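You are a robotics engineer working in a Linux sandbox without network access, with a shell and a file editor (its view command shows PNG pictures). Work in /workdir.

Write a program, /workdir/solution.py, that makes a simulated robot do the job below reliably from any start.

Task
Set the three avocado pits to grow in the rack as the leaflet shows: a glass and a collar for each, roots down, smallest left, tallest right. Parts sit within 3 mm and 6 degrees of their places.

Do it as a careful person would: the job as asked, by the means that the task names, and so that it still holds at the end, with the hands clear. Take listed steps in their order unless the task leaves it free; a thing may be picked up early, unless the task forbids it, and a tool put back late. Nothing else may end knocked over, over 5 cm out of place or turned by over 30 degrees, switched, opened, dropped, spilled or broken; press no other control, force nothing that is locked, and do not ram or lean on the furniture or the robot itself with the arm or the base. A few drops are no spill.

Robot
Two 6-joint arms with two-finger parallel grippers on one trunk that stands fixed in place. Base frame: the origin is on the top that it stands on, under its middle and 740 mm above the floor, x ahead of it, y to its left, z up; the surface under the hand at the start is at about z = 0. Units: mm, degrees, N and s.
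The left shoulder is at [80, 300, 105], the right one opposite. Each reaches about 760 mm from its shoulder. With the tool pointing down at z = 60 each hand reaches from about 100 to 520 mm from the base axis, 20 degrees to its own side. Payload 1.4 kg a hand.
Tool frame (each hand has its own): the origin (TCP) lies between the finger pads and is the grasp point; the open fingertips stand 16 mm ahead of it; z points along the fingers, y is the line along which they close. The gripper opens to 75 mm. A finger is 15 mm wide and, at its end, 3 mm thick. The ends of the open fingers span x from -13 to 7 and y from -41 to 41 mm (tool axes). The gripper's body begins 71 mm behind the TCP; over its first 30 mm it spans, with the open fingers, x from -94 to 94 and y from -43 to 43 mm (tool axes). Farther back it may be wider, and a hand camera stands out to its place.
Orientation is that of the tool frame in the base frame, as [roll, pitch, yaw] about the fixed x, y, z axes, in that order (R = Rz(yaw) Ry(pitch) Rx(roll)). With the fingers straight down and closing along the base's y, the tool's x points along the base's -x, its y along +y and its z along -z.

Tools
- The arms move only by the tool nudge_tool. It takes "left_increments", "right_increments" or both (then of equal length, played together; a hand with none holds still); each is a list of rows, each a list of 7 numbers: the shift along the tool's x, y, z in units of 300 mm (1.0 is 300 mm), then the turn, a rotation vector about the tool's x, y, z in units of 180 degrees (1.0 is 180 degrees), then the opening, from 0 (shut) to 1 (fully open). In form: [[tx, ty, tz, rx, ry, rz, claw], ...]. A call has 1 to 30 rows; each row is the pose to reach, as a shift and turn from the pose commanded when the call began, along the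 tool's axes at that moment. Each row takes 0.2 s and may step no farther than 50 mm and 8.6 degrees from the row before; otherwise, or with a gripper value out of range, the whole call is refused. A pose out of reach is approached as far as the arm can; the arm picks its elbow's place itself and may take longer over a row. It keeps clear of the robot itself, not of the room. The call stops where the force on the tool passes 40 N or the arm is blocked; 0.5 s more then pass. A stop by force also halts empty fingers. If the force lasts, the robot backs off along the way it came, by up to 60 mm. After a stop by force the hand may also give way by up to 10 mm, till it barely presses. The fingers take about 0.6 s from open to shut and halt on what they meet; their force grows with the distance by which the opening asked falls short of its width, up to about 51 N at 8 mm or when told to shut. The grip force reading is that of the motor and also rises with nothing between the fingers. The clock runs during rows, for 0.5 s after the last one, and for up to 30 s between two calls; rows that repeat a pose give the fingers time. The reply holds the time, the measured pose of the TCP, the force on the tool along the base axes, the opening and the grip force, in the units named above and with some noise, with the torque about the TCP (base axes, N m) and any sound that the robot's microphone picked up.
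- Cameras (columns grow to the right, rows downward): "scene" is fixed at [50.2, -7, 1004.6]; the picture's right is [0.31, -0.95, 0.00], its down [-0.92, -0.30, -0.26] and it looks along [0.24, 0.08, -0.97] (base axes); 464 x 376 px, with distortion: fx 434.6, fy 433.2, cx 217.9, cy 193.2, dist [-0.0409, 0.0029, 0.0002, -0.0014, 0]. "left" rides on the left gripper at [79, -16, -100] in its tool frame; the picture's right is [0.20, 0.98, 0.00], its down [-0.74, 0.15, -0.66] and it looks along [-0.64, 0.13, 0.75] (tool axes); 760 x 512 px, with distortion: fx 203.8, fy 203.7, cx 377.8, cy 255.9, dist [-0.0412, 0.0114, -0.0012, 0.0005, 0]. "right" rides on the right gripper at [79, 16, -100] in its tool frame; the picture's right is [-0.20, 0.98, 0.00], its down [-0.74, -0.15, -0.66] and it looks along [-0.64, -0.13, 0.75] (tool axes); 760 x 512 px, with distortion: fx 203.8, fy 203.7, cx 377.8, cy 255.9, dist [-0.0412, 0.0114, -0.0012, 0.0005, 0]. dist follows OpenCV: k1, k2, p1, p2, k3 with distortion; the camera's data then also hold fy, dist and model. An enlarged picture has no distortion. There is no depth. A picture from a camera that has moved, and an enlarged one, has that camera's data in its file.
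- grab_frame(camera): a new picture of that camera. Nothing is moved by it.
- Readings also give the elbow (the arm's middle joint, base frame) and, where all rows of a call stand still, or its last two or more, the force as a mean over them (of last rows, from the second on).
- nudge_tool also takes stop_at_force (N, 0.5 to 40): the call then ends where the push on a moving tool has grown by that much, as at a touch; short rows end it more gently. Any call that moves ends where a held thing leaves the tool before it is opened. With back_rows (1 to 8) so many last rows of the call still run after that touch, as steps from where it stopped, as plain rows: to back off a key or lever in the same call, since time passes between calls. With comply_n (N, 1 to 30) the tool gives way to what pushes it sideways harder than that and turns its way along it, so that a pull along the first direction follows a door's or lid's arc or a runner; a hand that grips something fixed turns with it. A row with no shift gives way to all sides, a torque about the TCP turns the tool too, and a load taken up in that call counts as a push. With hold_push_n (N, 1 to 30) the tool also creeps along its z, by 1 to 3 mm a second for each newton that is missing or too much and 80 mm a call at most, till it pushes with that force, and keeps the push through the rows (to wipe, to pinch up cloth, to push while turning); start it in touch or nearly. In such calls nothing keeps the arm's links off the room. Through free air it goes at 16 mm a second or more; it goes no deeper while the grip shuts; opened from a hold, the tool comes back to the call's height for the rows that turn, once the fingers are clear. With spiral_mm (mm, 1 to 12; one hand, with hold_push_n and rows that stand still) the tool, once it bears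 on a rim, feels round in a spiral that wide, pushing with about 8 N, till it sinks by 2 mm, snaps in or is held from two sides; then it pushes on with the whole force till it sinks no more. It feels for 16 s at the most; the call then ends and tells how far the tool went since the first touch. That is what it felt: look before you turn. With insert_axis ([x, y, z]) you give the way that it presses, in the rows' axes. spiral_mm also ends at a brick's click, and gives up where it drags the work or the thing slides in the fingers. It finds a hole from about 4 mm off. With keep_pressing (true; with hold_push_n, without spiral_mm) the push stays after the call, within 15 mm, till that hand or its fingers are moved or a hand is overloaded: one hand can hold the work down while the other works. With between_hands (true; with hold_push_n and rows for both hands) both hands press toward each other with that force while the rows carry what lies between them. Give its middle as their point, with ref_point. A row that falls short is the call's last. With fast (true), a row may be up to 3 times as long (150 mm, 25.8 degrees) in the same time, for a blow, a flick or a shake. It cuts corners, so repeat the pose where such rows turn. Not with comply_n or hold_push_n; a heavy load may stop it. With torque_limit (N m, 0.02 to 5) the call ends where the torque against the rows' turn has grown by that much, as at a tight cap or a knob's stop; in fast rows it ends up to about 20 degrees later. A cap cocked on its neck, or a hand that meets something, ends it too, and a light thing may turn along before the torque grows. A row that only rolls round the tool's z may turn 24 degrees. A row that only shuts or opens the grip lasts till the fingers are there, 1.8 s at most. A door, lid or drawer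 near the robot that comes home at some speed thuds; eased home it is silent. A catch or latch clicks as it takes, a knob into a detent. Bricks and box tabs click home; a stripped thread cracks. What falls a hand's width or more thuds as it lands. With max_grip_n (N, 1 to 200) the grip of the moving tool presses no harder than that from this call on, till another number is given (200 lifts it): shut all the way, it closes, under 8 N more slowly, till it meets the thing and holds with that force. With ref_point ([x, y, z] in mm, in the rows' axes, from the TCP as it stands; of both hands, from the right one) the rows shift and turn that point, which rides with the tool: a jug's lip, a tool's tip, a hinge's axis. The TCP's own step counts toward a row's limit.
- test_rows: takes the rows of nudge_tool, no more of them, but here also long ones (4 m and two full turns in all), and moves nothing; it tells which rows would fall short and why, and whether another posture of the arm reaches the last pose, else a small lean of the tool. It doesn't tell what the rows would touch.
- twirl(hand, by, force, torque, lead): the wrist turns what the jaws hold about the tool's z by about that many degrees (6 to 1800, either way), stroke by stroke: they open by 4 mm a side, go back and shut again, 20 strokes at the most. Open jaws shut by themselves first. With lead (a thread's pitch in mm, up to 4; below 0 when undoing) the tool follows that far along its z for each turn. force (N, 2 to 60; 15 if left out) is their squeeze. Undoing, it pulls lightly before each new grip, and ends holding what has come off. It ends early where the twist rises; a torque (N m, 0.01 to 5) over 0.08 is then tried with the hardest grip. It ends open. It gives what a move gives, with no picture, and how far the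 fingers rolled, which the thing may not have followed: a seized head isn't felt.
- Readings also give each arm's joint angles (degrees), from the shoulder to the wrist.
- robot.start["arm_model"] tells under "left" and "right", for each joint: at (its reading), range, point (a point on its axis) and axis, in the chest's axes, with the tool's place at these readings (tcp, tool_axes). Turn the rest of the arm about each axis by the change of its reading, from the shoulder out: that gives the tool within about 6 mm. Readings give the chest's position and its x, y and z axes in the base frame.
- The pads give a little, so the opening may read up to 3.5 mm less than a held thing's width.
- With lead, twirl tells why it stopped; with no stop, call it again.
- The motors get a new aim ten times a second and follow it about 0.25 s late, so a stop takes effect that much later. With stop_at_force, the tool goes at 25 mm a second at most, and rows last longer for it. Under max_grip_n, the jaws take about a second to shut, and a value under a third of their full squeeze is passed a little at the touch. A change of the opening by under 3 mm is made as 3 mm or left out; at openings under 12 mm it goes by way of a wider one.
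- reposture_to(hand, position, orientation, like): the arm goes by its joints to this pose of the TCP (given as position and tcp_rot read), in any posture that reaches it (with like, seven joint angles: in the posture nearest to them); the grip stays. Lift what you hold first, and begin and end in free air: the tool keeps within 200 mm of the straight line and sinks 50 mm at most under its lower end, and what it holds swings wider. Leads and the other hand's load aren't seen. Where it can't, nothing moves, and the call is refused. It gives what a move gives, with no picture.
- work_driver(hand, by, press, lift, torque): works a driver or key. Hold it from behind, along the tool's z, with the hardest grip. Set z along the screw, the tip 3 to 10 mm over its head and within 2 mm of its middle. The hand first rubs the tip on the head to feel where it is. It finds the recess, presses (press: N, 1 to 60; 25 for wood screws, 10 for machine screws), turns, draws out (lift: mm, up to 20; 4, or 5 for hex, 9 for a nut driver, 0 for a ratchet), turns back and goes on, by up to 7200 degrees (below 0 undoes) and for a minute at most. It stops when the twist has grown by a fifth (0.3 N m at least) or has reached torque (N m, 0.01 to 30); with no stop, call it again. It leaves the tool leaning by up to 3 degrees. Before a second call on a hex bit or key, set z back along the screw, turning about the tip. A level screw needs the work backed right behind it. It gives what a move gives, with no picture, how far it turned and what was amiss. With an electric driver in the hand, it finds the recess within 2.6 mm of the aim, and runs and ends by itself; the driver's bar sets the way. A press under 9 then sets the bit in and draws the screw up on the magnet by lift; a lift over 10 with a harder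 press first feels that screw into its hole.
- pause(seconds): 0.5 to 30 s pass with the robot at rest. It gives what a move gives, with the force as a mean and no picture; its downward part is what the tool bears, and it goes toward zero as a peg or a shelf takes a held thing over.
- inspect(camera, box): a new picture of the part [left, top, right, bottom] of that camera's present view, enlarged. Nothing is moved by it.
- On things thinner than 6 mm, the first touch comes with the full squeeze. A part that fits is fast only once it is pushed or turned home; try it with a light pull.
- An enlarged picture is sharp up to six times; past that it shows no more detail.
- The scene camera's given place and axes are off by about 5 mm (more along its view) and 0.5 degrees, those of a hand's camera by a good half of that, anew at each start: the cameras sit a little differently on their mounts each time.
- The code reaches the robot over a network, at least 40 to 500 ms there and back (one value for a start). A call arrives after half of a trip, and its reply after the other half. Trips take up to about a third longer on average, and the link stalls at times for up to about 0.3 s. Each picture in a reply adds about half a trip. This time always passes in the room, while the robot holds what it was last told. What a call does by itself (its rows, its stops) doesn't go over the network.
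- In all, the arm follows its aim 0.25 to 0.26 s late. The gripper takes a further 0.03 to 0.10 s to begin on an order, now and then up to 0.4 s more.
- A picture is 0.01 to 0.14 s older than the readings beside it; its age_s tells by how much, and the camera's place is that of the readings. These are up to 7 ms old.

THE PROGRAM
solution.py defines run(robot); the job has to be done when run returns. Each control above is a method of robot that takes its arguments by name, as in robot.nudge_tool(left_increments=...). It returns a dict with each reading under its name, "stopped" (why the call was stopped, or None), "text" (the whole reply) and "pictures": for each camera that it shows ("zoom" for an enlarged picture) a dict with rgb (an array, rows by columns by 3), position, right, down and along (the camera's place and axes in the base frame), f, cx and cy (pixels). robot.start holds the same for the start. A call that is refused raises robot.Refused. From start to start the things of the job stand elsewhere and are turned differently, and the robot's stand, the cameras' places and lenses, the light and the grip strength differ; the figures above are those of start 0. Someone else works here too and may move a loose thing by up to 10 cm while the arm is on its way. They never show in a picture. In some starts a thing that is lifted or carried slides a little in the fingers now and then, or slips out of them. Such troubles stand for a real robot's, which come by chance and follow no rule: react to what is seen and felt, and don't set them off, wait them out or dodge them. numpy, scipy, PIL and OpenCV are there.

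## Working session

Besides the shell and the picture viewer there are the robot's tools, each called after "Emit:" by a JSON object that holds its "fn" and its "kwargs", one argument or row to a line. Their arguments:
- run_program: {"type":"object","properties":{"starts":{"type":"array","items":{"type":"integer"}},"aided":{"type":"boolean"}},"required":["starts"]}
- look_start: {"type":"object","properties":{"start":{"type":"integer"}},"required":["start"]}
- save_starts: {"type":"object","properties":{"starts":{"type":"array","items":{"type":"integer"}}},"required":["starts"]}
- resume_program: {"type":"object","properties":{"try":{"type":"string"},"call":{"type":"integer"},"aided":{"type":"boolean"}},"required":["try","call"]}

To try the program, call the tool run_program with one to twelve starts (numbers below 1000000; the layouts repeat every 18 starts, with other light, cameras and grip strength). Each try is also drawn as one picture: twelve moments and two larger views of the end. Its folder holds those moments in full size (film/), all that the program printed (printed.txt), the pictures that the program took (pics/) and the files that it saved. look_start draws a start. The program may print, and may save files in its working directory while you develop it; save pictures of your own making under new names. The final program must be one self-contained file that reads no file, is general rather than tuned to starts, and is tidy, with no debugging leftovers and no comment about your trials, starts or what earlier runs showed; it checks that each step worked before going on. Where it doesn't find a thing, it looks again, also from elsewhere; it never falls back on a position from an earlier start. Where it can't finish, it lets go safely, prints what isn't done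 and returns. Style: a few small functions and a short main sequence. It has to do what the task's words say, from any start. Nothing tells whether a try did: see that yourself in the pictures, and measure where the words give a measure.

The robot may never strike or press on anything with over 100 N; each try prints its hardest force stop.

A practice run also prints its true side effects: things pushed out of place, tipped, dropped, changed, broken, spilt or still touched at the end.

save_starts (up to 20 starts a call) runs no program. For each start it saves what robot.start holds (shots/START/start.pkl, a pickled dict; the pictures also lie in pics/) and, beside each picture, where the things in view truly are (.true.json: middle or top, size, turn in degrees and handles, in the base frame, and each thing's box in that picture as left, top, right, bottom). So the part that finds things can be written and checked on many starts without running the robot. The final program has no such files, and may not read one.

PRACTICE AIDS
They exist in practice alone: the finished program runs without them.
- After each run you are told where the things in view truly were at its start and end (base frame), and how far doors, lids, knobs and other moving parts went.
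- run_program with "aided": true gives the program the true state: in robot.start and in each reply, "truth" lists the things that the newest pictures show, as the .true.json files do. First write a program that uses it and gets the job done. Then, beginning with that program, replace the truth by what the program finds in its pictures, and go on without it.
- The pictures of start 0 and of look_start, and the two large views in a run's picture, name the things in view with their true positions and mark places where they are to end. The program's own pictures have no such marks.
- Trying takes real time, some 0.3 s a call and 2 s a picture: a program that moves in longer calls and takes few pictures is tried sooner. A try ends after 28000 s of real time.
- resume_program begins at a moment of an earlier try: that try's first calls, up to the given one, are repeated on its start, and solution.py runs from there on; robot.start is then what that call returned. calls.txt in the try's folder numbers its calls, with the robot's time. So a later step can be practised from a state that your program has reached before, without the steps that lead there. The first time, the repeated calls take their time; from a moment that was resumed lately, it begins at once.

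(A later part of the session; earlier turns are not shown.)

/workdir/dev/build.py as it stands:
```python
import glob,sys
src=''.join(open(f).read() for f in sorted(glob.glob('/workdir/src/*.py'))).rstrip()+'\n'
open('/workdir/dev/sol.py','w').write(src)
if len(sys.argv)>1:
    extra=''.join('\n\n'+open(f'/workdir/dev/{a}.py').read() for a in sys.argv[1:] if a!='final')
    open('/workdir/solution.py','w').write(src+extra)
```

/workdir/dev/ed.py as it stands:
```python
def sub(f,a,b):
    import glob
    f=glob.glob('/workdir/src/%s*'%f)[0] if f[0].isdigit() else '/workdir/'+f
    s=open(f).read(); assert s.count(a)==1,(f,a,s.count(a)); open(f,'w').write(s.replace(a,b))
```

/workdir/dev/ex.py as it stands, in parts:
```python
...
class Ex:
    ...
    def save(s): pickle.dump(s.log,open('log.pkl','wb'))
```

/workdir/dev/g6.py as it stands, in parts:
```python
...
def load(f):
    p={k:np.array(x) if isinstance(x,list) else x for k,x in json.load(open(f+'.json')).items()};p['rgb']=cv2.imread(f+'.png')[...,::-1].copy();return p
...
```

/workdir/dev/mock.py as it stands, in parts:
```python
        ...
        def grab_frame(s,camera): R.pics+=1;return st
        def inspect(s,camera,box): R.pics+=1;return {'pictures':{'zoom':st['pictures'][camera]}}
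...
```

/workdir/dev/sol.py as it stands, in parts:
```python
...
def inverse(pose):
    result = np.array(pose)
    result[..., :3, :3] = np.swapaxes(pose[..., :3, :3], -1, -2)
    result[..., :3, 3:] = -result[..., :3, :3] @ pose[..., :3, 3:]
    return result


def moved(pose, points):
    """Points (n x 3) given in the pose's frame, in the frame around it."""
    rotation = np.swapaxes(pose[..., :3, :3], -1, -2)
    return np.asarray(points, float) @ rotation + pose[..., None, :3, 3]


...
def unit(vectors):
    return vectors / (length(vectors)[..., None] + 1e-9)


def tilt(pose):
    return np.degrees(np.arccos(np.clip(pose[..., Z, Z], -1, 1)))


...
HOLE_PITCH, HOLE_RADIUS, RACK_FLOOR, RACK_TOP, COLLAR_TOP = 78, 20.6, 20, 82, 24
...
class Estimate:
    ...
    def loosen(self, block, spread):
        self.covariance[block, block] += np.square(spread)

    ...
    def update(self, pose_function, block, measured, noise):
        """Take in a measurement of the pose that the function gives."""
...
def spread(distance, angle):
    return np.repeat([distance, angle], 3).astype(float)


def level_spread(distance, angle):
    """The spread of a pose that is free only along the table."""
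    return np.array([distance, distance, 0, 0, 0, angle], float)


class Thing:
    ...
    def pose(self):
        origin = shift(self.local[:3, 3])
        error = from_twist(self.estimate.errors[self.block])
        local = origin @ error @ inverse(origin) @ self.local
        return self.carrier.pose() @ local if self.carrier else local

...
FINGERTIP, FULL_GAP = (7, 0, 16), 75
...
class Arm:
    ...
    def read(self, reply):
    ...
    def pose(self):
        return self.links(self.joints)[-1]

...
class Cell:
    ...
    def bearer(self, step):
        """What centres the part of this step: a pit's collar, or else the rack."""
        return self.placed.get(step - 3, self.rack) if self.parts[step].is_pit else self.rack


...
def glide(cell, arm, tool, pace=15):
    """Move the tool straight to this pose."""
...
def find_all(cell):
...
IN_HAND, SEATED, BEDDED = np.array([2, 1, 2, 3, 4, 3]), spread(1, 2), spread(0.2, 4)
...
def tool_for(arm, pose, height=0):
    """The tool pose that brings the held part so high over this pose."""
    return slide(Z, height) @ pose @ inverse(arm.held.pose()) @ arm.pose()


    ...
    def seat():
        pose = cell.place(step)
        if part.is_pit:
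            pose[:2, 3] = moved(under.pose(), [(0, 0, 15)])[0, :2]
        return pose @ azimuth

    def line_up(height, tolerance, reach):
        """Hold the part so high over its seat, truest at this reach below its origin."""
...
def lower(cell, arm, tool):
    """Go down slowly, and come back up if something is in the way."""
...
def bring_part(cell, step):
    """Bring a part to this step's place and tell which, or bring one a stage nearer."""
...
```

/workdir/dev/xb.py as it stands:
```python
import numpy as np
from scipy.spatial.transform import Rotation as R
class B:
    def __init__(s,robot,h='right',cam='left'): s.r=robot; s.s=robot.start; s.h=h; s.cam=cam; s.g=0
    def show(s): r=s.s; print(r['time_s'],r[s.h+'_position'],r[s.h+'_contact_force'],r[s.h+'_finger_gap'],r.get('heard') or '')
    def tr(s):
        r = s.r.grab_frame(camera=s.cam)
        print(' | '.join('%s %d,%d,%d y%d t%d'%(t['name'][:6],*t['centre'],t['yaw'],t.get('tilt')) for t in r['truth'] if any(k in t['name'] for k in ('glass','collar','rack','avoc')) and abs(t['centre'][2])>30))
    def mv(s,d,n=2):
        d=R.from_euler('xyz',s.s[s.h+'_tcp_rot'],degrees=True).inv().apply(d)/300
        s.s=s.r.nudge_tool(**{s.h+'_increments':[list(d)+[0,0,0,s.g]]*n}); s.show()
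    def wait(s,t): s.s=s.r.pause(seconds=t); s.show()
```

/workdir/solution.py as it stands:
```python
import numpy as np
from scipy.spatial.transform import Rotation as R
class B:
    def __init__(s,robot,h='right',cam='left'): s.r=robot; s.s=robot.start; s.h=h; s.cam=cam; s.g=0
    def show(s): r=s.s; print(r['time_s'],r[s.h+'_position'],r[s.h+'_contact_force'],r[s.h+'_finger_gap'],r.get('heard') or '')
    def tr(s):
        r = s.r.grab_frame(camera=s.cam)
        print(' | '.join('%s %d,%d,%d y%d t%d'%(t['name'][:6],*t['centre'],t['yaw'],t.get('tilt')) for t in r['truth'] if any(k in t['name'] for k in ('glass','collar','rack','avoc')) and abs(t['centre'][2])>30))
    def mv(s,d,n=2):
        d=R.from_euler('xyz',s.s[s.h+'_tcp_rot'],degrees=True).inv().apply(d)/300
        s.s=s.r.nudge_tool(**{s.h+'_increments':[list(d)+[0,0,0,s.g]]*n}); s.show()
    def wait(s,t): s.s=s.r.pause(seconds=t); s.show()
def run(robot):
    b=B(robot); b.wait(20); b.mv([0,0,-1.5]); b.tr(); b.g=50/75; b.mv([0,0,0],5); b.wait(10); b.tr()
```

```bash
cd /workdir; cat > dev/br.py <<'E'
import glob,pickle,os,numpy as np
for d in sorted(glob.glob('/workdir/runs/*')):
    if not os.path.exists(d+'/log.txt'): continue
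    L=open(d+'/log.txt').read().split('\n')
    idx=[i for i,l in enumerate(L) if 'crash' in l]
    if not idx: continue
    i=idx[0]; n=int(L[i].split('#')[1].split()[0]); print('=====',d[-14:],n)
    for l in [l for l in L[:i+2] if ' at [' in l or 'crash' in l][-5:]: print('  ',l[14:170])
    for k in range(n-1,n-40,-1):
        f=d+'/st/%03d.pkl'%k
        if os.path.exists(f):
            t=pickle.load(open(f,'rb')).get('truth')
            if t and sum('collar' in x['name'] for x in t)==3:
                print('  ',k,' | '.join('%s %d,%d,%d y%d t%d'%(x['name'][:6],*x['centre'],x['yaw'],x['tilt']) for x in sorted(t,key=lambda x:x['centre'][0]+x['centre'][1]*.3) if any(k in x['name'] for k in ('glass','collar','rack','avoc')) and abs(x['centre'][2])>30)); break
    for k in range(n+1,n+60):
        f=d+'/st/%03d.pkl'%k
        if os.path.exists(f):
            t=pickle.load(open(f,'rb')).get('truth')
            if t and sum('glass' in x['name'] for x in t)==3:
                print('  ',k,' | '.join('%s %d,%d,%d y%d t%d'%(x['name'][:6],*x['centre'],x['yaw'],x['tilt']) for x in sorted(t,key=lambda x:x['centre'][0]+x['centre'][1]*.3) if any(k in x['name'] for k in ('glass','collar','rack','avoc')) and abs(x['centre'][2])>30)); break
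E
python3 dev/br.py
```

```text
===== ns/022_start14 219
     #213 l glide 3 at [272.6  83.6 137.3] err [-0.6 -0.3  0.5] F [ 0.5 -0.5 -0.1] gap 52.3 
     #217 l glide 2 at [273.2  84.5 131.5] err [-0.1  0.5 -0.4] F [ 2.  -1.  -0.1] gap 52.3 
     #218 l glide 2 at [273.2  84.1 132. ] err [-0.1  0.1  0.2] F [-1.3  0.2 -0.7] gap 52.3 
      #219 {'stopped': 'stopped in row 4 (left hand): the force on the tool passed its limit at 94 N (the readings are from after the stop); the commanded pose
     #219 l put_in 4 at [268.3  73.3 124.4] err [ -4.8 -10.7   6.4] F [-0.6 -0.1 -0.8] gap 38.2 {'stop_at_force': 18}
   216 tall g 305,-68,65 y-154 t0 | tall g 289,6,65 y-93 t0 | sprout 289,7,41 y-78 t0 | pit co 272,83,129 y173 t1 | tall g 273,83,65 y-138 t0
   226 tall g -8648,5752,-60695 y-136 t4 | tall g 307,-67,65 y-157 t0 | sprout 294,10,41 y-81 t0 | tall g 294,11,65 y-92 t0 | pit co 279,86,101 y57 t116
===== ns/023_start14 24
     #21 l run 3 at [273.5  82.7 120.5] err [ 0.8 -1.1  2.5] F [-0.4  0.3  6.2] gap 52.0 {'stop_at_force': 18}
     #22 l glide 2 at [273.   85.  129.6] err [-0.4  1.1 -2.4] F [ 0.2 -0.5 -1.6] gap 52.0 
     #23 l run 3 at [273.4  83.6 120.4] err [-0.1 -0.4  2.4] F [-0.2 -0.5  4.9] gap 52.0 {'stop_at_force': 18}
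      #24 {'stopped': 'stopped in row 2 (left hand): the held thing left the tool; the commanded pose is now the measured one', 'heard': 'crash, thud', 'stoppe
     #24 l glide 2 at [273.7  84.1 130.3] err [ 0.4  0.2 -1.7] F [ 1.6 -1.   1.1] gap 35.0 
===== ns/033_start12 954
     #951 l follow 2 at [251.8  56.5 142. ] err [0.  0.1 0.1] F [-0.1 -0.8  0.6] gap 33.8 
     #952 l follow 4 at [252.8  55.9 138.4] err [ 1.2 -0.4  3.1] F [-0.6  0.8  1.9] gap 33.8 
     #953 l follow 2 at [252.5  55.6 138.4] err [ 0.9 -0.7  1.5] F [0.2 0.2 2.8] gap 33.8 
      #954 {'stopped': 'stopped in row 2 (left hand): the force on the tool passed its limit at 140 N (the readings are from after the stop); the commanded pos
     #954 l set_fingers 5 at [269.8  40.3 217.9] err [ 15.8 -13.3  80.7] F [-0.7 -0.1  0. ] gap 50.0 
   949 tall g 253,44,65 y-116 t0 | pit co 253,45,113 y-152 t0 | leafy  254,44,150 y121 t0 | sprout 328,22,41 y163 t0 | tall g 328,23,65 y10 t0 | pit co 329,23,113 y-114 t0 | buddin 329,23,123 y65 t2 | pit co 403,-1,113 y27 t0 | tall g 403,-1,65 y-163 t0 | split  403,0,120 y68 t1
   956 tall g -8651,1747,-60695 y-116 t4 | tall g 322,12,65 y22 t0 | pit co 322,12,113 y-106 t0 | sprout 323,12,41 y168 t0 | buddin 323,13,123 y96 t7 | pit co 398,-5,113 y34 t0 | tall g 398,-5,65 y-157 t0 | split  398,-3,120 y79 t9
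===== ns/033_start17 565
     #559 l lower 9 at [275.5  64.3 149.8] err [-0.5  1.1  1.2] F [-0.5 -1.1  0.5] gap 34.8 {'stop_at_force': 18}
     #563 l follow 2 at [276.1  62.7 141.8] err [ 0.  -0.5 -0.9] F [-0.2  0.2 -0.1] gap 34.8 
     #564 l follow 3 at [276.8  62.2 139.1] err [ 0.7 -1.   2.9] F [-0.3 -0.3  1.9] gap 34.8 
      #565 {'heard': 'crash'}
     #565 l follow 2 at [276.2  62.4 139.2] err [ 0.2 -0.8  1.5] F [-2.6  0.4 -1.2] gap 34.8 
   562 tall g 292,-106,65 y-1 t0 | pit co 292,-106,113 y-109 t0 | pit co 287,-29,113 y138 t0 | tall g 287,-29,65 y137 t0 | sprout 287,-28,41 y-86 t0 | split  280,50,130 y7 t1 | tall g 281,49,65 y159 t0 | pit co 281,49,113 y-99 t0
   568 tall g -8706,1700,-60695 y-2 t7 | pit co 140,-169,267 y96 t63 | sprout 285,-27,41 y-87 t0 | pit co 285,-27,113 y137 t0 | tall g 285,-26,65 y132 t0 | pit co 281,49,113 y-99 t0 | split  281,49,120 y6 t1 | tall g 281,50,65 y158 t0
```

```bash
cd /workdir
sed -n 1,75p src/40_pic.py
(cat dev/xb.py; cat <<'E'
import cv2
def run(robot):
    b=B(robot); ref=None
    for i in range(14):
        if i<7: b.wait(0.5)
        else: b.mv([0,0,0])
        for k in range(2):
            p=robot.inspect(camera='right',box=[290,130,470,251])['pictures']['zoom']
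            g=cv2.cvtColor(np.asarray(p['rgb'],np.uint8),cv2.COLOR_RGB2GRAY).astype(np.float32)
            np.save('z%02d_%d.npy'%(i,k),np.asarray(p['rgb'],np.uint8))
            print('     cam',np.round(p['position'],2),np.round(np.subtract(p['position'],b.s['right_position']),2))
E
) > solution.py
```

```text
# --------------------------------------------------------------------- pictures

def given_pose(data):
    pose = shift(data["position"])
    axes = np.array([data["right"], data["down"], data["along"]]).T
    pose[:3, :3] = Rotation.from_matrix(axes).as_matrix()
    return pose


def grey_balance(rgb):
    """Channel gains that make the commonest bright colour, the table's, grey."""
    pixels = cv2.blur(rgb.astype(np.float32), (5, 5))[::4, ::4].reshape(-1, 3) + 1
    pixels = pixels[(pixels.min(1) >= np.median(pixels.min(1))) & (pixels.max(1) < 250)]
    return 1 / np.median(pixels / pixels.mean(1, keepdims=True), axis=0)


def chroma(rgb):
    return -np.diff(rgb, axis=-1) / (rgb.sum(-1, keepdims=True) + 20)


class Picture:
    """A picture in balanced colours, with the lens of the camera that took it."""

    def __init__(self, data, camera):
        self.camera, self.pose = camera, camera.pose()
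        self.rgb = (data["rgb"] * camera.balance).astype(np.float32)
        self.grain = np.median(np.abs(np.diff(self.rgb[::3, ::2], axis=1))) * 0.8 + 0.3
        self.size = np.array(self.rgb.shape[1::-1])
        self.focal = np.array([data["f"], data.get("fy", data["f"])])
        self.centre = np.array([data["cx"], data["cy"]])
        self.distortion = data.get("dist", np.zeros(5))
        self.arm_balls = []

    def project(self, points):
        """Pixels of points that are given in the camera's frame."""
        slopes = np.clip(points[..., :2] / np.maximum(points[..., 2:], 1e-3), -4, 4)
        x, y = np.moveaxis(slopes, -1, 0)
        k1, k2, p1, p2, k3 = self.distortion
        r2 = x * x + y * y
        radial = 1 + r2 * (k1 + r2 * (k2 + r2 * k3))
        bent = [x * radial + 2 * p1 * x * y + p2 * (r2 + 2 * x * x),
                y * radial + 2 * p2 * x * y + p1 * (r2 + 2 * y * y)]
        return np.stack(bent, -1) * self.focal + self.centre

    def contains(self, pixels, border=3):
        return ((pixels >= border) & (pixels < self.size - border)).all(-1)

    def sample(self, pixels):
        grid = pixels.astype(np.float32)
        return cv2.remap(self.rgb, grid, None, cv2.INTER_LINEAR, borderMode=cv2.BORDER_REPLICATE)


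class Camera(Thing):
    """A camera that sits a little off its given place, in the room or on an arm."""

    def __init__(self, estimate, name, start, arm=None):
        super().__init__(estimate, name)
        data = start["pictures"][name]
        self.put(given_pose(data), spread(2.5, 0.3) if arm else spread(8, 0.5), arm)
        self.balance = grey_balance(data["rgb"])
        self.view = Picture(data, self)


def ray_hits(distance, starts, directions, lengths):
    """Which of these rays enter the shape that has this distance function."""
    travelled, hit = np.full(len(starts), 1.5), np.zeros(len(starts), bool)
    for _ in range(22):
        free = distance(starts + directions * np.minimum(travelled, lengths)[:, None])
        hit |= free < -0.7
        travelled += np.maximum(free, 0) + 1.5
    return hit


def visible_edges(shape, seen_pose, picture, hidden):
    """The edges of a shape that show at this pose in the camera's frame."""
```

Emit:
{"fn": "resume_program", "kwargs": {
  "try": "036_start14124",
  "call": 433,
  "aided": true
}}

```text
start 14124: the program ran to its end; ended at 564 s after 42 calls; force stops 0; side effects: nursery pit0 is still touched; picture: runs/040_start14124/film.png
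truly, at the start (base frame, mm): sprouting rack middle [328.0, 22.0, 41.0], turned 163.0 degrees; tall glass middle [366.0, 198.0, 45.0], turned 25.0 degrees; pit collar middle [127.0, 140.0, 12.0], turned -133.0 degrees; tall glass middle [437.0, 231.0, 45.0], turned 46.0 degrees; pit collar middle [221.0, 184.0, 12.0], turned -17.0 degrees; tall glass middle [493.0, 338.0, 45.0], turned -104.0 degrees; pit collar middle [314.0, 331.0, 12.0], turned -112.0 degrees; split avocado pit middle [342.0, -154.0, 17.0], turned 49.0 degrees; budding avocado pit middle [172.0, -146.0, 17.0], turned 22.0 degrees; leafy avocado pit middle [423.0, -241.0, 17.0], turned 51.0 degrees; red cup middle [342.0, 424.0, 23.0], turned -90.0 degrees; cup lid middle [432.0, 420.0, 11.0], turned -90.0 degrees; cup lid middle [252.0, 416.0, 11.0], turned -90.0 degrees; purple cup middle [432.0, 513.0, 23.0], turned -90.0 degrees; white cup middle [342.0, 513.0, 23.0], turned -90.0 degrees; cup lid middle [252.0, 509.0, 11.0], turned -90.0 degrees
truly, at the end (base frame, mm): sprouting rack middle [328.0, 22.0, 41.0], turned 163.0 degrees; tall glass middle [329.0, 22.0, 65.0], turned -43.0 degrees; pit collar middle [254.0, 44.0, 113.0], turned -149.0 degrees; tall glass middle [253.0, 43.0, 65.0], turned 78.0 degrees; pit collar middle [328.0, 22.0, 113.0], turned 28.0 degrees; tall glass middle [404.0, 0.0, 65.0], turned -165.0 degrees; pit collar middle [403.0, 0.0, 113.0], turned 121.0 degrees; split avocado pit middle [402.0, 0.0, 124.0], turned 73.0 degrees; budding avocado pit middle [172.0, -146.0, 17.0], turned 22.0 degrees; leafy avocado pit middle [423.0, -241.0, 17.0], turned 51.0 degrees; pit nursery leaflet middle [628.0, -7.0, 133.0], turned -88.0 degrees; red cup middle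 [342.0, 424.0, 23.0], turned -90.0 degrees; cup lid middle [252.0, 416.0, 11.0], turned -90.0 degrees; cup lid middle [432.0, 420.0, 11.0], turned -90.0 degrees
543.5 [394.2, -6.9, 156.0] [1.4, 1.3, -0.8] 35.4 
     cam [ 347.7 -106.8   88.6] [-46.5 -99.9 -67.4]
     cam [ 347.8 -106.8   88.6] [-46.4 -99.9 -67.4]
545.1 [394.2, -6.9, 156.1] [0.1, -0.1, -0.9] 35.4 
     cam [ 347.8 -106.8   88.7] [-46.4 -99.9 -67.4]
     cam [ 347.8 -106.8   88.7] [-46.4 -99.9 -67.4]
546.8 [394.2, -6.9, 156.2] [0.0, 0.4, -0.1] 35.4 
     cam [ 347.8 -106.7   88.8] [-46.4 -99.8 -67.4]
     cam [ 347.8 -106.7   88.8] [-46.4 -99.8 -67.4]
548.4 [394.2, -6.9, 156.3] [-0.1, 0.4, -1.4] 35.4 
     cam [ 347.9 -106.7   88.8] [-46.3 -99.8 -67.5]
     cam [ 347.9 -106.7   88.8] [-46.3 -99.8 -67.5]
550.0 [394.3, -6.9, 156.4] [0.3, 0.1, -1.3] 35.4 
     cam [ 347.9 -106.7   88.9] [-46.4 -99.8 -67.5]
     cam [ 347.9 -106.7   88.9] [-46.4 -99.8 -67.5]
551.6 [394.3, -6.8, 156.4] [-0.1, 0.0, -0.7] 35.4 
     cam [ 347.9 -106.7   88.9] [-46.4 -99.9 -67.5]
     cam [ 347.9 -106.7   89. ] [-46.4 -99.9 -67.4]
553.2 [394.2, -7.0, 156.6] [0.6, -0.4, -1.6] 35.4 
     cam [ 348.  -106.7   89. ] [-46.2 -99.7 -67.6]
     cam [ 348.  -106.7   89. ] [-46.2 -99.7 -67.6]
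554.7 [394.2, -7.0, 156.6] [1.6, -0.3, -1.0] 35.4 
     cam [ 348.  -106.7   89. ] [-46.2 -99.7 -67.6]
     cam [ 348.  -106.7   89. ] [-46.2 -99.7 -67.6]
556.2 [394.2, -7.0, 156.7] [0.7, -0.6, -0.2] 35.4 
     cam [ 348.  -106.7   89.1] [-46.2 -99.7 -67.6]
     cam [ 348.  -106.7   89.1] [-46.2 -99.7 -67.6]
557.7 [394.2, -7.0, 156.7] [0.6, -0.2, 0.0] 35.4 
     cam [ 348.  -106.7   89.1] [-46.2 -99.7 -67.6]
     cam [ 348.  -106.7   89.1] [-46.2 -99.7 -67.6]
559.2 [394.2, -7.0, 156.8] [-0.2, 0.4, 0.2] 35.4 
     cam [ 348.  -106.7   89.1] [-46.2 -99.7 -67.7]
     cam [ 348.  -106.7   89.1] [-46.2 -99.7 -67.7]
560.7 [394.3, -7.0, 156.8] [0.4, 0.0, 0.2] 35.4 
     cam [ 347.7 -106.8   89. ] [-46.6 -99.8 -67.8]
     cam [ 347.7 -106.8   89. ] [-46.6 -99.8 -67.8]
562.2 [394.3, -7.0, 156.8] [0.1, 0.0, -0.5] 35.4 
     cam [ 347.7 -106.8   89. ] [-46.6 -99.8 -67.8]
     cam [ 347.7 -106.8   89. ] [-46.6 -99.8 -67.8]
563.8 [394.3, -7.0, 156.9] [-0.2, 0.3, -0.5] 35.4 
     cam [ 347.8 -106.8   89. ] [-46.5 -99.8 -67.9]
     cam [ 347.8 -106.8   89. ] [-46.5 -99.8 -67.9]
```

```bash
cd /workdir; python3 - <<'E'
import json
for f in ('468','469'): print(json.load(open('/workdir/runs/036_start14124/pics/%s_zoom.json'%f)))
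E
(cat dev/xb.py; cat <<'E'
import json,pickle
def box(f,cam,robot):
    z=json.load(open('/workdir/runs/036_start14124/pics/%s_zoom.json'%f)); c=json.load(open('/workdir/runs/036_start14124/pics/000_%s.json'%cam))
    k=z['f']/c['f']; l,t=c['cx']-z['cx']/k,c['cy']-z['cy']/k
    return [int(l),int(t),int(l+760/k),int(t+512/k)]
def run(robot):
    b=B(robot); out=[]; bl,br=box('468','left',robot),box('469','right',robot)
    moves=[[0,0,0]]+[[0,0,.75]]*4+[[0,0,-.75]]*3+[[.3,0,0]]*3+[[-.3,0,0]]*4+[[0,.3,0]]*3+[[0,-.3,0]]*4
    for m in moves:
        b.mv(m)
        L=robot.inspect(camera='left',box=bl)['pictures']['zoom'];Rr=robot.inspect(camera='right',box=br)['pictures']['zoom']
        out.append((m,b.s['right_position'],b.s['right_tcp_rot'],L,Rr,b.s['right_joint angles']))
    pickle.dump(out,open('o.pkl','wb'))
B.show=lambda s:None
E
) > solution.py
```

```text
{'position': [191.2, 118.5, 248.4], 'right': [0.4284, 0.7572, -0.493], 'down': [0.2911, 0.4009, 0.8687], 'along': [0.8554, -0.5157, -0.0486], 'f': 1200.8, 'cx': 135.6, 'cy': 634.1, 'age_s': 0.028}
{'position': [348.2, -105.5, 94.9], 'right': [-0.9344, 0.2976, 0.1956], 'down': [-0.0236, -0.5998, 0.7998], 'along': [0.3553, 0.7428, 0.5675], 'f': 648.2, 'cx': 421.0, 'cy': 403.4, 'age_s': 0.027}
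```

Emit:
{"fn": "resume_program", "kwargs": {
  "try": "036_start14124",
  "call": 433,
  "aided": true
}}

```text
start 14124: the program ran to its end; ended at 576 s after 66 calls; force stops 0; side effects: nursery pit0 is still touched; picture: runs/041_start14124/film.png
truly, at the start (base frame, mm): sprouting rack middle [328.0, 22.0, 41.0], turned 163.0 degrees; tall glass middle [366.0, 198.0, 45.0], turned 25.0 degrees; pit collar middle [127.0, 140.0, 12.0], turned -133.0 degrees; tall glass middle [437.0, 231.0, 45.0], turned 46.0 degrees; pit collar middle [221.0, 184.0, 12.0], turned -17.0 degrees; tall glass middle [493.0, 338.0, 45.0], turned -104.0 degrees; pit collar middle [314.0, 331.0, 12.0], turned -112.0 degrees; split avocado pit middle [342.0, -154.0, 17.0], turned 49.0 degrees; budding avocado pit middle [172.0, -146.0, 17.0], turned 22.0 degrees; leafy avocado pit middle [423.0, -241.0, 17.0], turned 51.0 degrees; red cup middle [342.0, 424.0, 23.0], turned -90.0 degrees; cup lid middle [432.0, 420.0, 11.0], turned -90.0 degrees; cup lid middle [252.0, 416.0, 11.0], turned -90.0 degrees; purple cup middle [432.0, 513.0, 23.0], turned -90.0 degrees; white cup middle [342.0, 513.0, 23.0], turned -90.0 degrees; cup lid middle [252.0, 509.0, 11.0], turned -90.0 degrees
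truly, at the end (base frame, mm): sprouting rack middle [328.0, 22.0, 41.0], turned 163.0 degrees; tall glass middle [329.0, 22.0, 65.0], turned -43.0 degrees; pit collar middle [254.0, 44.0, 113.0], turned -149.0 degrees; tall glass middle [253.0, 43.0, 65.0], turned 78.0 degrees; pit collar middle [328.0, 22.0, 113.0], turned 28.0 degrees; tall glass middle [404.0, 0.0, 65.0], turned -165.0 degrees; pit collar middle [403.0, 0.0, 113.0], turned 121.0 degrees; split avocado pit middle [403.0, 0.0, 124.0], turned 73.0 degrees; budding avocado pit middle [172.0, -146.0, 17.0], turned 22.0 degrees; leafy avocado pit middle [423.0, -241.0, 17.0], turned 51.0 degrees; pit nursery leaflet middle [628.0, -7.0, 133.0], turned -88.0 degrees; red cup middle [342.0, 424.0, 23.0], turned -90.0 degrees; cup lid middle [252.0, 416.0, 11.0], turned -90.0 degrees; cup lid middle [432.0, 420.0, 11.0], turned -90.0 degrees
```

```bash
cd /workdir/dev; cat > nz.py <<'E'
import pickle,cv2,numpy as np,sys
np.set_printoptions(precision=2,suppress=True,linewidth=160,floatmode='fixed')
o=pickle.load(open('/workdir/runs/%s/o.pkl'%sys.argv[1],'rb'))
def g(p): return cv2.GaussianBlur(np.asarray(p['rgb'],np.float32)[...,0]-np.asarray(p['rgb'],np.float32)[...,2],(0,0),1.2)
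ref=g(o[0][3]); x0,y0,x1,y1=300,255,385,345   # fingertip on the pit in the left picture
T=ref[y0:y1,x0:x1]
L=o[0][3]; depth=(np.array([402,0,130])-L['position'])@L['along']; A=np.array([L['right'],L['down']])
cmd=np.zeros(3); R=[]
for m,p,rot,l,r,q in o:
    cmd+=m
    c=cv2.matchTemplate(g(l)[y0-40:y1+40,x0-40:x1+40],T,cv2.TM_CCOEFF_NORMED); j,i=np.unravel_index(c.argmax(),c.shape)
    s=lambda a,b,d:0.5*(a-d)/(a-2*b+d)
    px=np.array([i+s(*c[j,i-1:i+2]),j+s(*c[j-1:j+2,i])])-40
    seen=px*depth/L['f']; rd=A@(np.array(p)-o[0][1]); cam=A@(np.array(r['position'])-o[0][4]['position'])
    print(np.array(m,float),'seen',seen,'cmd',A@cmd,'reading',rd,'cam',cam); R.append(np.r_[seen-A@cmd,seen-rd,seen-cam])
print(np.std(R,0))
E
python3 nz.py 041_start14124
```

```text
[0.00 0.00 0.00] seen [0.00 0.00] cmd [0.00 0.00] reading [0.00 0.00] cam [0.00 0.00]
[0.00 0.00 0.75] seen [-0.09  0.12] cmd [-0.37  0.65] reading [-0.05  0.09] cam [-0.05  0.09]
[0.00 0.00 0.75] seen [-0.68  1.02] cmd [-0.74  1.30] reading [-0.78  1.16] cam [-0.67  0.87]
[0.00 0.00 0.75] seen [-0.77  1.28] cmd [-1.11  1.95] reading [-0.83  1.24] cam [-0.64  1.00]
[0.00 0.00 0.75] seen [-0.71  1.23] cmd [-1.48  2.61] reading [-0.83  1.24] cam [-0.60  1.02]
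[ 0.00  0.00 -0.75] seen [-0.81  1.48] cmd [-1.11  1.95] reading [-0.83  1.36] cam [-0.65  1.11]
[ 0.00  0.00 -0.75] seen [-0.80  1.50] cmd [-0.74  1.30] reading [-0.75  1.28] cam [-0.64  1.00]
[ 0.00  0.00 -0.75] seen [-0.62  1.66] cmd [-0.37  0.65] reading [-0.32  1.06] cam [-0.06  0.98]
[0.30 0.00 0.00] seen [-0.55  1.74] cmd [-0.24  0.74] reading [-0.37  1.14] cam [-0.11  1.07]
[0.30 0.00 0.00] seen [-0.48  1.67] cmd [-0.11  0.83] reading [-0.33  1.17] cam [-0.11  1.07]
[0.30 0.00 0.00] seen [-0.17  2.14] cmd [0.02 0.91] reading [-0.04  1.49] cam [-0.08  1.12]
[-0.30  0.00  0.00] seen [ 0.11 -0.48] cmd [-0.11  0.83] reading [ 0.25 -0.89] cam [-0.07 -0.75]
[-0.30  0.00  0.00] seen [-0.03  0.16] cmd [-0.24  0.74] reading [ 0.45 -0.44] cam [ 0.17 -0.27]
[-0.30  0.00  0.00] seen [0.04 0.24] cmd [-0.37  0.65] reading [ 0.45 -0.44] cam [ 0.17 -0.27]
[-0.30  0.00  0.00] seen [-0.10  0.33] cmd [-0.50  0.56] reading [-0.11  0.16] cam [ 0.03 -0.12]
[0.00 0.30 0.00] seen [-0.12  0.46] cmd [-0.27  0.68] reading [-0.11  0.16] cam [ 0.03 -0.12]
[0.00 0.30 0.00] seen [-0.12  0.46] cmd [-0.04  0.80] reading [-0.11  0.16] cam [ 0.03 -0.12]
[0.00 0.30 0.00] seen [-0.13  0.46] cmd [0.18 0.92] reading [-0.15  0.13] cam [ 0.03 -0.12]
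[ 0.00 -0.30  0.00] seen [-0.15  1.32] cmd [-0.04  0.80] reading [0.24 0.69] cam [0.29 0.60]
[ 0.00 -0.30  0.00] seen [-0.24  1.41] cmd [-0.27  0.68] reading [0.27 0.81] cam [0.40 0.78]
[ 0.00 -0.30  0.00] seen [-0.21  1.44] cmd [-0.50  0.56] reading [-0.16  0.74] cam [-0.13  0.30]
[ 0.00 -0.30  0.00] seen [-0.21  1.44] cmd [-0.73  0.44] reading [-0.16  0.74] cam [-0.13  0.30]
[0.29 0.75 0.18 0.27 0.19 0.30]
```

```bash
cd /workdir; (cat dev/xb.py; cat <<'E'
def run(robot):
    b=B(robot); show=B.show
    B.show=lambda s: show(s) if s.s.get('heard') else None
    for i in range(10):
        b.g=50/75; b.mv([0,0,0],5)
        if b.s.get('heard'): print('at drop',i); break
        t=[t for t in robot.grab_frame(camera='scene')['truth'] if 'split' in t['name']]; print(i,[(x['centre'],x['tilt']) for x in t],end=' ')
        b.mv([0,0,-3]); b.g=0; b.mv([0,0,0],5)
        if b.s.get('heard'): print('at grip',i); break
        b.mv([0,0,15]); 
        if b.s.get('heard'): print('at lift',i); break
        b.mv([0,0,-12])
    b.tr(); B.show=show
    for d in (-4,-2,2,-2,4): b.mv([0,0,d])
E
) > solution.py
```

```text
(no output)
```

Emit:
{"fn": "resume_program", "kwargs": {
  "try": "036_start14124",
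  "call": 433,
  "aided": true
}}

```text
start 14124: the program ran to its end; ended at 555 s after 11 calls; force stops 0; side effects: nursery glass0 broken; nursery collar1 broken; nursery pit0 is still touched; picture: runs/042_start14124/film.png
truly, at the start (base frame, mm): sprouting rack middle [328.0, 22.0, 41.0], turned 163.0 degrees; tall glass middle [366.0, 198.0, 45.0], turned 25.0 degrees; pit collar middle [127.0, 140.0, 12.0], turned -133.0 degrees; tall glass middle [437.0, 231.0, 45.0], turned 46.0 degrees; pit collar middle [221.0, 184.0, 12.0], turned -17.0 degrees; tall glass middle [493.0, 338.0, 45.0], turned -104.0 degrees; pit collar middle [314.0, 331.0, 12.0], turned -112.0 degrees; split avocado pit middle [342.0, -154.0, 17.0], turned 49.0 degrees; budding avocado pit middle [172.0, -146.0, 17.0], turned 22.0 degrees; leafy avocado pit middle [423.0, -241.0, 17.0], turned 51.0 degrees; red cup middle [342.0, 424.0, 23.0], turned -90.0 degrees; cup lid middle [432.0, 420.0, 11.0], turned -90.0 degrees; cup lid middle [252.0, 416.0, 11.0], turned -90.0 degrees; purple cup middle [432.0, 513.0, 23.0], turned -90.0 degrees; white cup middle [342.0, 513.0, 23.0], turned -90.0 degrees; cup lid middle [252.0, 509.0, 11.0], turned -90.0 degrees
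truly, at the end (base frame, mm): sprouting rack middle [328.0, 22.0, 41.0], turned 163.0 degrees; tall glass middle [-8653.0, 1754.0, -60695.0], turned -40.0 degrees; pit collar middle [253.0, 43.0, 113.0], turned -148.0 degrees; tall glass middle [253.0, 43.0, 65.0], turned 78.0 degrees; tall glass middle [403.0, 0.0, 65.0], turned -165.0 degrees; pit collar middle [402.0, 0.0, 113.0], turned 121.0 degrees; split avocado pit middle [402.0, 0.0, 130.0], turned 73.0 degrees; budding avocado pit middle [172.0, -146.0, 17.0], turned 22.0 degrees; leafy avocado pit middle [423.0, -241.0, 17.0], turned 51.0 degrees; pit nursery leaflet middle [628.0, -7.0, 133.0], turned -88.0 degrees; red cup middle [342.0, 424.0, 23.0], turned -90.0 degrees; cup lid middle [252.0, 416.0, 11.0], turned -90.0 degrees; cup lid middle [432.0, 420.0, 11.0], turned -90.0 degrees
0 [([403.0, 0.0, 120.0], 2)] 549.4 [393.3, -6.8, 167.0] [-0.1, 0.2, -0.1] 35.4 crash, crash
at lift 0
sprout 328,22,41 y163 t0 | tall g -8653,1754,-60695 y-40 t6 | pit co 253,43,113 y-148 t0 | tall g 253,43,65 y78 t0 | pit co -8638,4751,-60743 y-110 t102 | tall g 403,0,65 y-165 t0 | pit co 402,0,113 y121 t0 | split  402,0,132 y73 t1
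550.8 [394.1, -7.0, 164.3] [0.5, 0.2, 0.0] 35.4 
551.8 [393.7, -7.0, 162.7] [-0.7, 0.3, 0.7] 35.4 
552.9 [394.1, -7.2, 163.8] [1.6, 0.7, -1.5] 35.4 
553.9 [394.4, -6.7, 162.3] [-1.5, 0.1, 1.1] 35.4 
555.0 [393.5, -6.7, 165.1] [-0.8, 0.7, -0.8] 35.4
```

```bash
cd /workdir; cat dev/ed.py; cat dev/lg.py; sed -n 95,263p src/70_find.py
```

```text
def sub(f,a,b):
    import glob
    f=glob.glob('/workdir/src/%s*'%f)[0] if f[0].isdigit() else '/workdir/'+f
    s=open(f).read(); assert s.count(a)==1,(f,a,s.count(a)); open(f,'w').write(s.replace(a,b))
"""lg.py glob regex [from to]: compact log view"""
import sys,re,glob
for d in sorted(glob.glob('/workdir/runs/'+sys.argv[1])):
    print('==',d.split('/')[-1]);n=0
    for l in open(d+'/log.txt'):
        m=re.search(r'#(\d+)',l);n=int(m[1]) if m else n
        if len(sys.argv)>3 and not int(sys.argv[3])<=n<=int(sys.argv[4]): continue
        if re.search(sys.argv[2],l):
            l=re.sub(r'^ *\d+/ *\d+/ *\d+ +','',l.rstrip());l=re.sub(r"'|share |est-true |,","",l);l=re.sub(r'off \[[^]]*\]','',l);l=re.sub(r' +',' ',l).replace('[ ','[').replace(' ]',']');print(l[:200])
    def seen_pose():
        return inverse(camera.pose()) @ thing.pose()

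    thing.put(pose, 1.5 * freedom_at(pose))
    keep_heading(cell)
    jacobian = cell.estimate.jacobian(seen_pose, np.r_[camera.blocks(), thing.block])
    fit = fit_outline(picture, thing.shape, seen_pose(), cell.estimate.spread_of(jacobian),
                      hidden_in(cell, camera, thing))
    thing.local = None
    return support(fit) - 0.15 * fit.count * (freedom_at(pose) is PROPPED)


def identify(cell, things, poses, carrier=None):
    """Look closely at a spot, and put there the one of these things that fits, if one does."""
    points = moved(np.array(poses), things[-1].shape.edges.points[::40]).reshape(-1, 3)
    pictures = [picture for camera in best_cameras(cell, points[::len(poses)])
                if (picture := close_picture(cell, camera, points, 30))]
    guesses = list(product({thing.name: thing for thing in things}.values(), poses))
    evidence = [sum(evidence_for(cell, picture, thing, pose) for picture in pictures)
                for thing, pose in guesses]
    if max(evidence) > 40:
        thing, pose = guesses[np.argmax(evidence)]
        thing.put(pose, freedom_at(pose), carrier)
        keep_heading(cell)
        if any([observe(cell, picture, thing) for picture in pictures]):
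            cell.extent = np.maximum(cell.extent, (outline_points(thing) @ BEARINGS.T).max(0))
        else:
            thing.forget()


def find(cell, pictures, colour):
    """Seek the lost things of a colour where it shows, and then in their places in the rack."""
    def lost():
        return [thing for thing in cell.lost() if thing.shape.colour == colour]
    fallen = any(thing.last_seen is not None for thing in lost())
    for poses in islice(likely_poses(cell, pictures, lost()[0].shape, fallen), len(lost()) + 2):
        if lost():
            identify(cell, lost(), poses)
    if cell.heading is not None and cell.rack.known:
        for step in cell.open_steps():
            if lost() and cell.parts[step].shape.colour == colour:
                identify(cell, lost(), [cell.place(step)], cell.bearer(step))


def check_ends(cell, camera, glass):
    """Make sure from close by which end of a glass is open."""
    picture = close_picture(cell, camera, outline_points(glass), 15)
    poses = glass.pose() @ [np.eye(4), slide(Z, 2 * glass.shape.middle) @ turn(Y, 180)]
    as_thought, reversed_ = (
        support(fit_outline(picture, glass.shape, inverse(camera.pose()) @ pose,
                            np.diag(spread(0.5, 0.5) ** 2), hidden_in(cell, camera, glass)))
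        for pose in poses)
    if reversed_ > as_thought:
        glass.put(poses[1], glass.freedom, glass.carrier)
        raise Setback("the glass is the other way round")


def overview(cell, camera):
    """A wide picture, with the camera's place checked against the rack."""
    if cell.rack.known and look(cell, camera, [cell.rack], 50) == [False]:
        keep_track(cell)
    picture = Picture(cell.robot.grab_frame(camera=camera.name)["pictures"][camera.name], camera)
    picture.arm_balls = [arm.balls(arm.joints, arm.felt_gap) for arm in cell.arms]
    return picture


def first_look(cell):
    """Raise both hands, and find the rack and the leaflet."""
    for swing in (0, -20, 20):
        for arm in cell.arms:
            follow(cell, arm, np.array([arm.joints, RAISED, (swing, *LOOKOUT[1:])]), 30)
        if not cell.rack.known:
            find(cell, [overview(cell, camera) for camera in cameras_of(cell)], WOOD)
        if cell.rack.known:
            pictures = [overview(cell, camera) for camera in cameras_of(cell)]
            for poses in likely_poses(cell, pictures, cell.leaflet.shape):
                cell.leaflet.put(poses[0], ON_TABLE)
                return
    raise Setback("the rack and its leaflet aren't to be seen")


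def search(cell):
    """Look over the table, from ever other places, until all things are found.

    The loose pits are sought together, since one may have knocked another away.
    """
    pictures, pit_lost = [], any(thing.shape.colour == SEED for thing in cell.lost())
    for thing in cell.things():
        if pit_lost and thing.shape.colour == SEED and not thing.carrier:
            cell.lose(thing)
    for scatter, slant in ((10, 10), (40, 50), (80, 10), (100, 50), (100, 10), (140, 10)):
        for arm in cell.arms:
            target = cell.lost()[0].last_seen
            if target is None:
                target = cell.rack.pose()[:3, 3] + (0, 170 * arm.side, 0)
            target = target + cell.random.normal(0, scatter, 3) * (1, 1, 0)
            eye = cell.random.normal(viewpoint(arm, target, 380, slant), scatter)
            go_and_face(cell, arm, target + around(150, 20)[::4], eye)
        pictures += [overview(cell, camera) for camera in cameras_of(cell)]
        for colour in (WOOD, SEED, CLAY, GLASS):
            wanted = any(thing.shape.colour == colour for thing in cell.lost())
            if wanted and (cell.rack.known or colour == WOOD):
                find(cell, pictures[-6:], colour)
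        if not cell.lost():
            return
    raise Setback(f"the {cell.lost()[0].name} isn't to be seen")


def keep_heading(cell):
    """The rack's outline is the same both ways round; turn its frame to the known heading."""
    if cell.heading is not None and cell.rack.known and cell.heading @ cell.rack.pose()[:3, X] < 0:
        cell.rack.local = cell.rack.local @ turn(Z, 180)


def lettering(cell, picture, side):
    """Above zero if the rack's base is much more streaked under the holes than between them.

    It is zero where that side is hidden, too far off or seen too much edge on.
    """
    x, z = np.meshgrid(np.arange(-126, 126, 0.5), np.arange(7, 15))
    points = moved(cell.rack.pose(), np.stack([x, np.full(x.shape, 45 * side), z], -1))
    seen = moved(inverse(picture.camera.pose()), points)
    strip = np.log(picture.sample(picture.project(seen)).sum(-1) + 1)
    streaks = np.mean((ndimage.gaussian_filter(strip, 1)
                       - ndimage.gaussian_filter(strip, (1, 6))) ** 2, 0)
    covered, _ = hidden_in(cell, picture.camera)(seen[4])
    shown = picture.contains(picture.project(seen[4])) & ~covered
    off_hole = np.abs((x[0] + HOLE_PITCH / 2) % HOLE_PITCH - HOLE_PITCH / 2)
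    under, between = shown & (off_hole < 22), shown & (off_hole > 33)
    to_eye = picture.pose[:3, 3] - points.mean((0, 1))
    facing = side * cell.rack.pose()[:3, Y] @ unit(to_eye)
    if under.sum() < 80 or between.sum() < 25 or facing < max(0.25, length(to_eye) / 1100):
        return 0
    return np.log(np.median(streaks[under]) / np.median(streaks[between])) - 1.2


def read_side(cell, side):
    """Look at one long side of the rack; tells how much it looks lettered."""
    strip = moved(cell.rack.pose(), [(x, 47 * side, 11) for x in range(-120, 121, 20)])
    eye = moved(cell.rack.pose(), [(0, 220 * side, 200)])[0] + cell.random.normal(0, 20, 3)
    arm = min(cell.arms, key=lambda arm: length(arm.reading_at(RAISED)[:3, 3] - eye))
    go_and_face(cell, arm, strip, eye)
    picture = close_picture(cell, arm.camera, outline_points(cell.rack), 25)
    return lettering(cell, picture, side) if observe(cell, picture, cell.rack) else 0


def find_heading(cell):
    """Left and right are as seen from the rack's labelled side."""
    evidence = 0
    for _ in range(3):
        evidence += read_side(cell, -1) - read_side(cell, 1)
        if abs(evidence) > 1:
            cell.heading = np.sign(evidence) * cell.rack.pose()[:3, X]
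            keep_heading(cell)
            return
        keep_track(cell)
    raise Setback("the rack's labels aren't to be seen")


def find_all(cell):
    if not cell.leaflet.known:
        first_look(cell)
    if cell.lost():
        search(cell)
    if cell.heading is None:
        find_heading(cell)
    keep_track(cell)
```

```bash
cd /workdir/dev; grep -l "doesn't go in" ../runs/0[23]*/log.txt | wc -l; ls -d ../runs/0[23]*/log.txt | wc -l; python3 - <<'E'
from ed import sub
sub('80','''        line_up(4, 0.7, 0)
        bed_in(cell, arm, under, seat())
    else:
        line_up(kind.depth + 3, 0.5, 0)
        lower(cell, arm, tool_for(arm, seat(), 2))
        let_go(cell, arm, seat(), SEATED, under)


def bed_in(cell, arm, collar, seat):
    """Let the collar's cone centre a pit before it is let go, or else it rolls askew."""
    over_rim = moved(inverse(collar.pose()) @ tool_for(arm, seat), [FINGERTIP])[0, Z] - COLLAR_TOP
    for press in (2.5, 1):
        glide(cell, arm, tool_for(arm, seat, max(0, 1.5 - over_rim) - press), 3)
    cell.estimate.loosen(collar.block, level_spread(0.7, 0))
    let_go(cell, arm, seat, BEDDED, collar)
''','''        for tolerance in (0.8, 0.3):
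            line_up(4, tolerance, ROLLING_RADIUS)
    else:
        line_up(kind.depth + 3, 0.5, 0)
        lower(cell, arm, tool_for(arm, seat(), 2))
    let_go(cell, arm, seat(), BEDDED if part.is_pit else SEATED, under)
''')
sub('80','''    """Carry the held part over its place, line it up by sight, lower it and let it go."""
''','''    """Carry the held part over its place, line it up by sight, lower it and let it go.

    It is let go just short of its seat, so that the arm never bears on a glass. A pit must
    be well centred for that, since it tips as it rolls to the middle of the collar's cone.
    """
''')
sub('80','''spread(1, 2), spread(0.2, 4)
''','''spread(1, 2), spread(0.2, 4)
ROLLING_RADIUS = 12.7
''')
sub('20','HOLE_PITCH, HOLE_RADIUS, RACK_FLOOR, RACK_TOP, COLLAR_TOP = 78, 20.6, 20, 82, 24','HOLE_PITCH, HOLE_RADIUS, RACK_FLOOR, RACK_TOP = 78, 20.6, 20, 82')
sub('30','FINGERTIP, FULL_GAP = (7, 0, 16), 75','FULL_GAP = 75')
E
grep -n "COLLAR_TOP\|FINGERTIP\|TRIALS" ../src/*.py
cat > again.py <<'E'
# re-seat each pit several times and log the tilt
_let_go = let_go; _REL = {}
def let_go(cell, arm, pose, freedom, carrier=None):
    p = arm.held
    if p.is_pit and carrier:
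        y = unit(arm.pose()[:3, Y] * (1, 1, 0)); A = np.array([np.cross(y, (0, 0, 1)), y])
        P = p.pose(); _REL.update(A=A, off=A @ (P - pose)[:3, 3], h=(P - pose)[2, 3], t=np.degrees(A @ P[:3, Z]), c=moved(carrier.pose(), [(0, 0, 15)])[0], lean=180 - tilt(arm.pose()), arm=arm.name[0])
    _let_go(cell, arm, pose, freedom, carrier)
_sits2 = sits_in_place
def sits_in_place(cell, part, step):
    r = _sits2(cell, part, step)
    if part.is_pit and part.known and _REL:
        t = [t['tilt'] for t in cell.robot.truth or [] if part.name.split()[0] in t['name']] or [-1]
        if t == [-1] and cell.robot.truth is not None: t = [t['tilt'] for t in cell.robot.r.grab_frame(camera='left')['truth'] if part.name.split()[0] in t['name']] or [-1]
        A = _REL['A']; d = np.sqrt(cell.estimate.covariance.diagonal()[part.block[3:5]].sum())
        v = np.r_[_REL['lean'], _REL['h'], _REL['off'], _REL['t'], np.degrees(A @ part.pose()[:3, Z]), A @ (moved(cell.bearer(step).pose(), [(0, 0, 15)])[0] - _REL['c']), d, t[0], r]
        log('DROP #%d' % _N[0], part.name[:4], _REL['arm'], ' '.join('%.2f' % x for x in v)); _REL.clear()
    return r
_do_step2 = do_step; _AGAIN = {}
def do_step(cell, step):
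    while step >= 6 and _AGAIN.get(step, 0) < globals().get('_TIMES', 4):
        _AGAIN[step] = _AGAIN.get(step, 0) + 1
        part = bring_part(cell, step)
        if not part: return
        sits_in_place(cell, part, step); find_all(cell)
    _do_step2(cell, step)
E
cat > ds.py <<'E'
import glob,sys,numpy as np
np.set_printoptions(precision=2,suppress=True,linewidth=160)
R=[]
for d in sorted(x for a in sys.argv[1].split(',') for x in glob.glob('/workdir/runs/'+a)):
    for l in open(d+'/log.txt'):
        if 'DROP #' in l: w=l.split('DROP #')[1].split(); R.append((d.split('start')[-1],w[0],w[1],w[2],np.array(w[3:],float)))
V=np.array([r[4] for r in R]); N=np.array([r[2] for r in R]); S=np.array([r[0] for r in R])
# lean h offx offy tx ty fx fy cx cy doubt truth ok
est=np.hypot(V[:,6],V[:,7]); print(len(V),'ok',V[:,12].mean(),'truth hist',np.bincount(V[:,11].astype(int)+1)[1:],'est-truth',(est-V[:,11])[V[:,11]>=0].mean(),(est-V[:,11])[V[:,11]>=0].std(),'doubt',V[:,10].mean())
print('accepted truth hist',np.bincount(V[V[:,12]>0,11].astype(int)+1)[1:])
for n in sorted(set(N)): m=N==n; print(n,m.sum(),'mean',V[m].mean(0),'\n         sd  ',V[m].std(0))
if len(sys.argv)>2:
    for s in dict.fromkeys(S):
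        for n in sorted(set(N)): m=(N==n)&(S==s); print(s,n,' '.join('(%4.1f %4.1f|%d)'%(v[6],v[7],v[11]) for v in V[m]))
E
python3 build.py hooks again; python3 -m py_compile ../solution.py && echo ok
```

```text
4
75
../src/40_pic.py:151:    steps = TRIALS @ np.linalg.cholesky(scatter).T
../src/40_pic.py:165:TRIALS = np.random.default_rng(0).normal(size=(48, 6)) * np.linspace(0, 1.5, 48)[:, None]
ok
```

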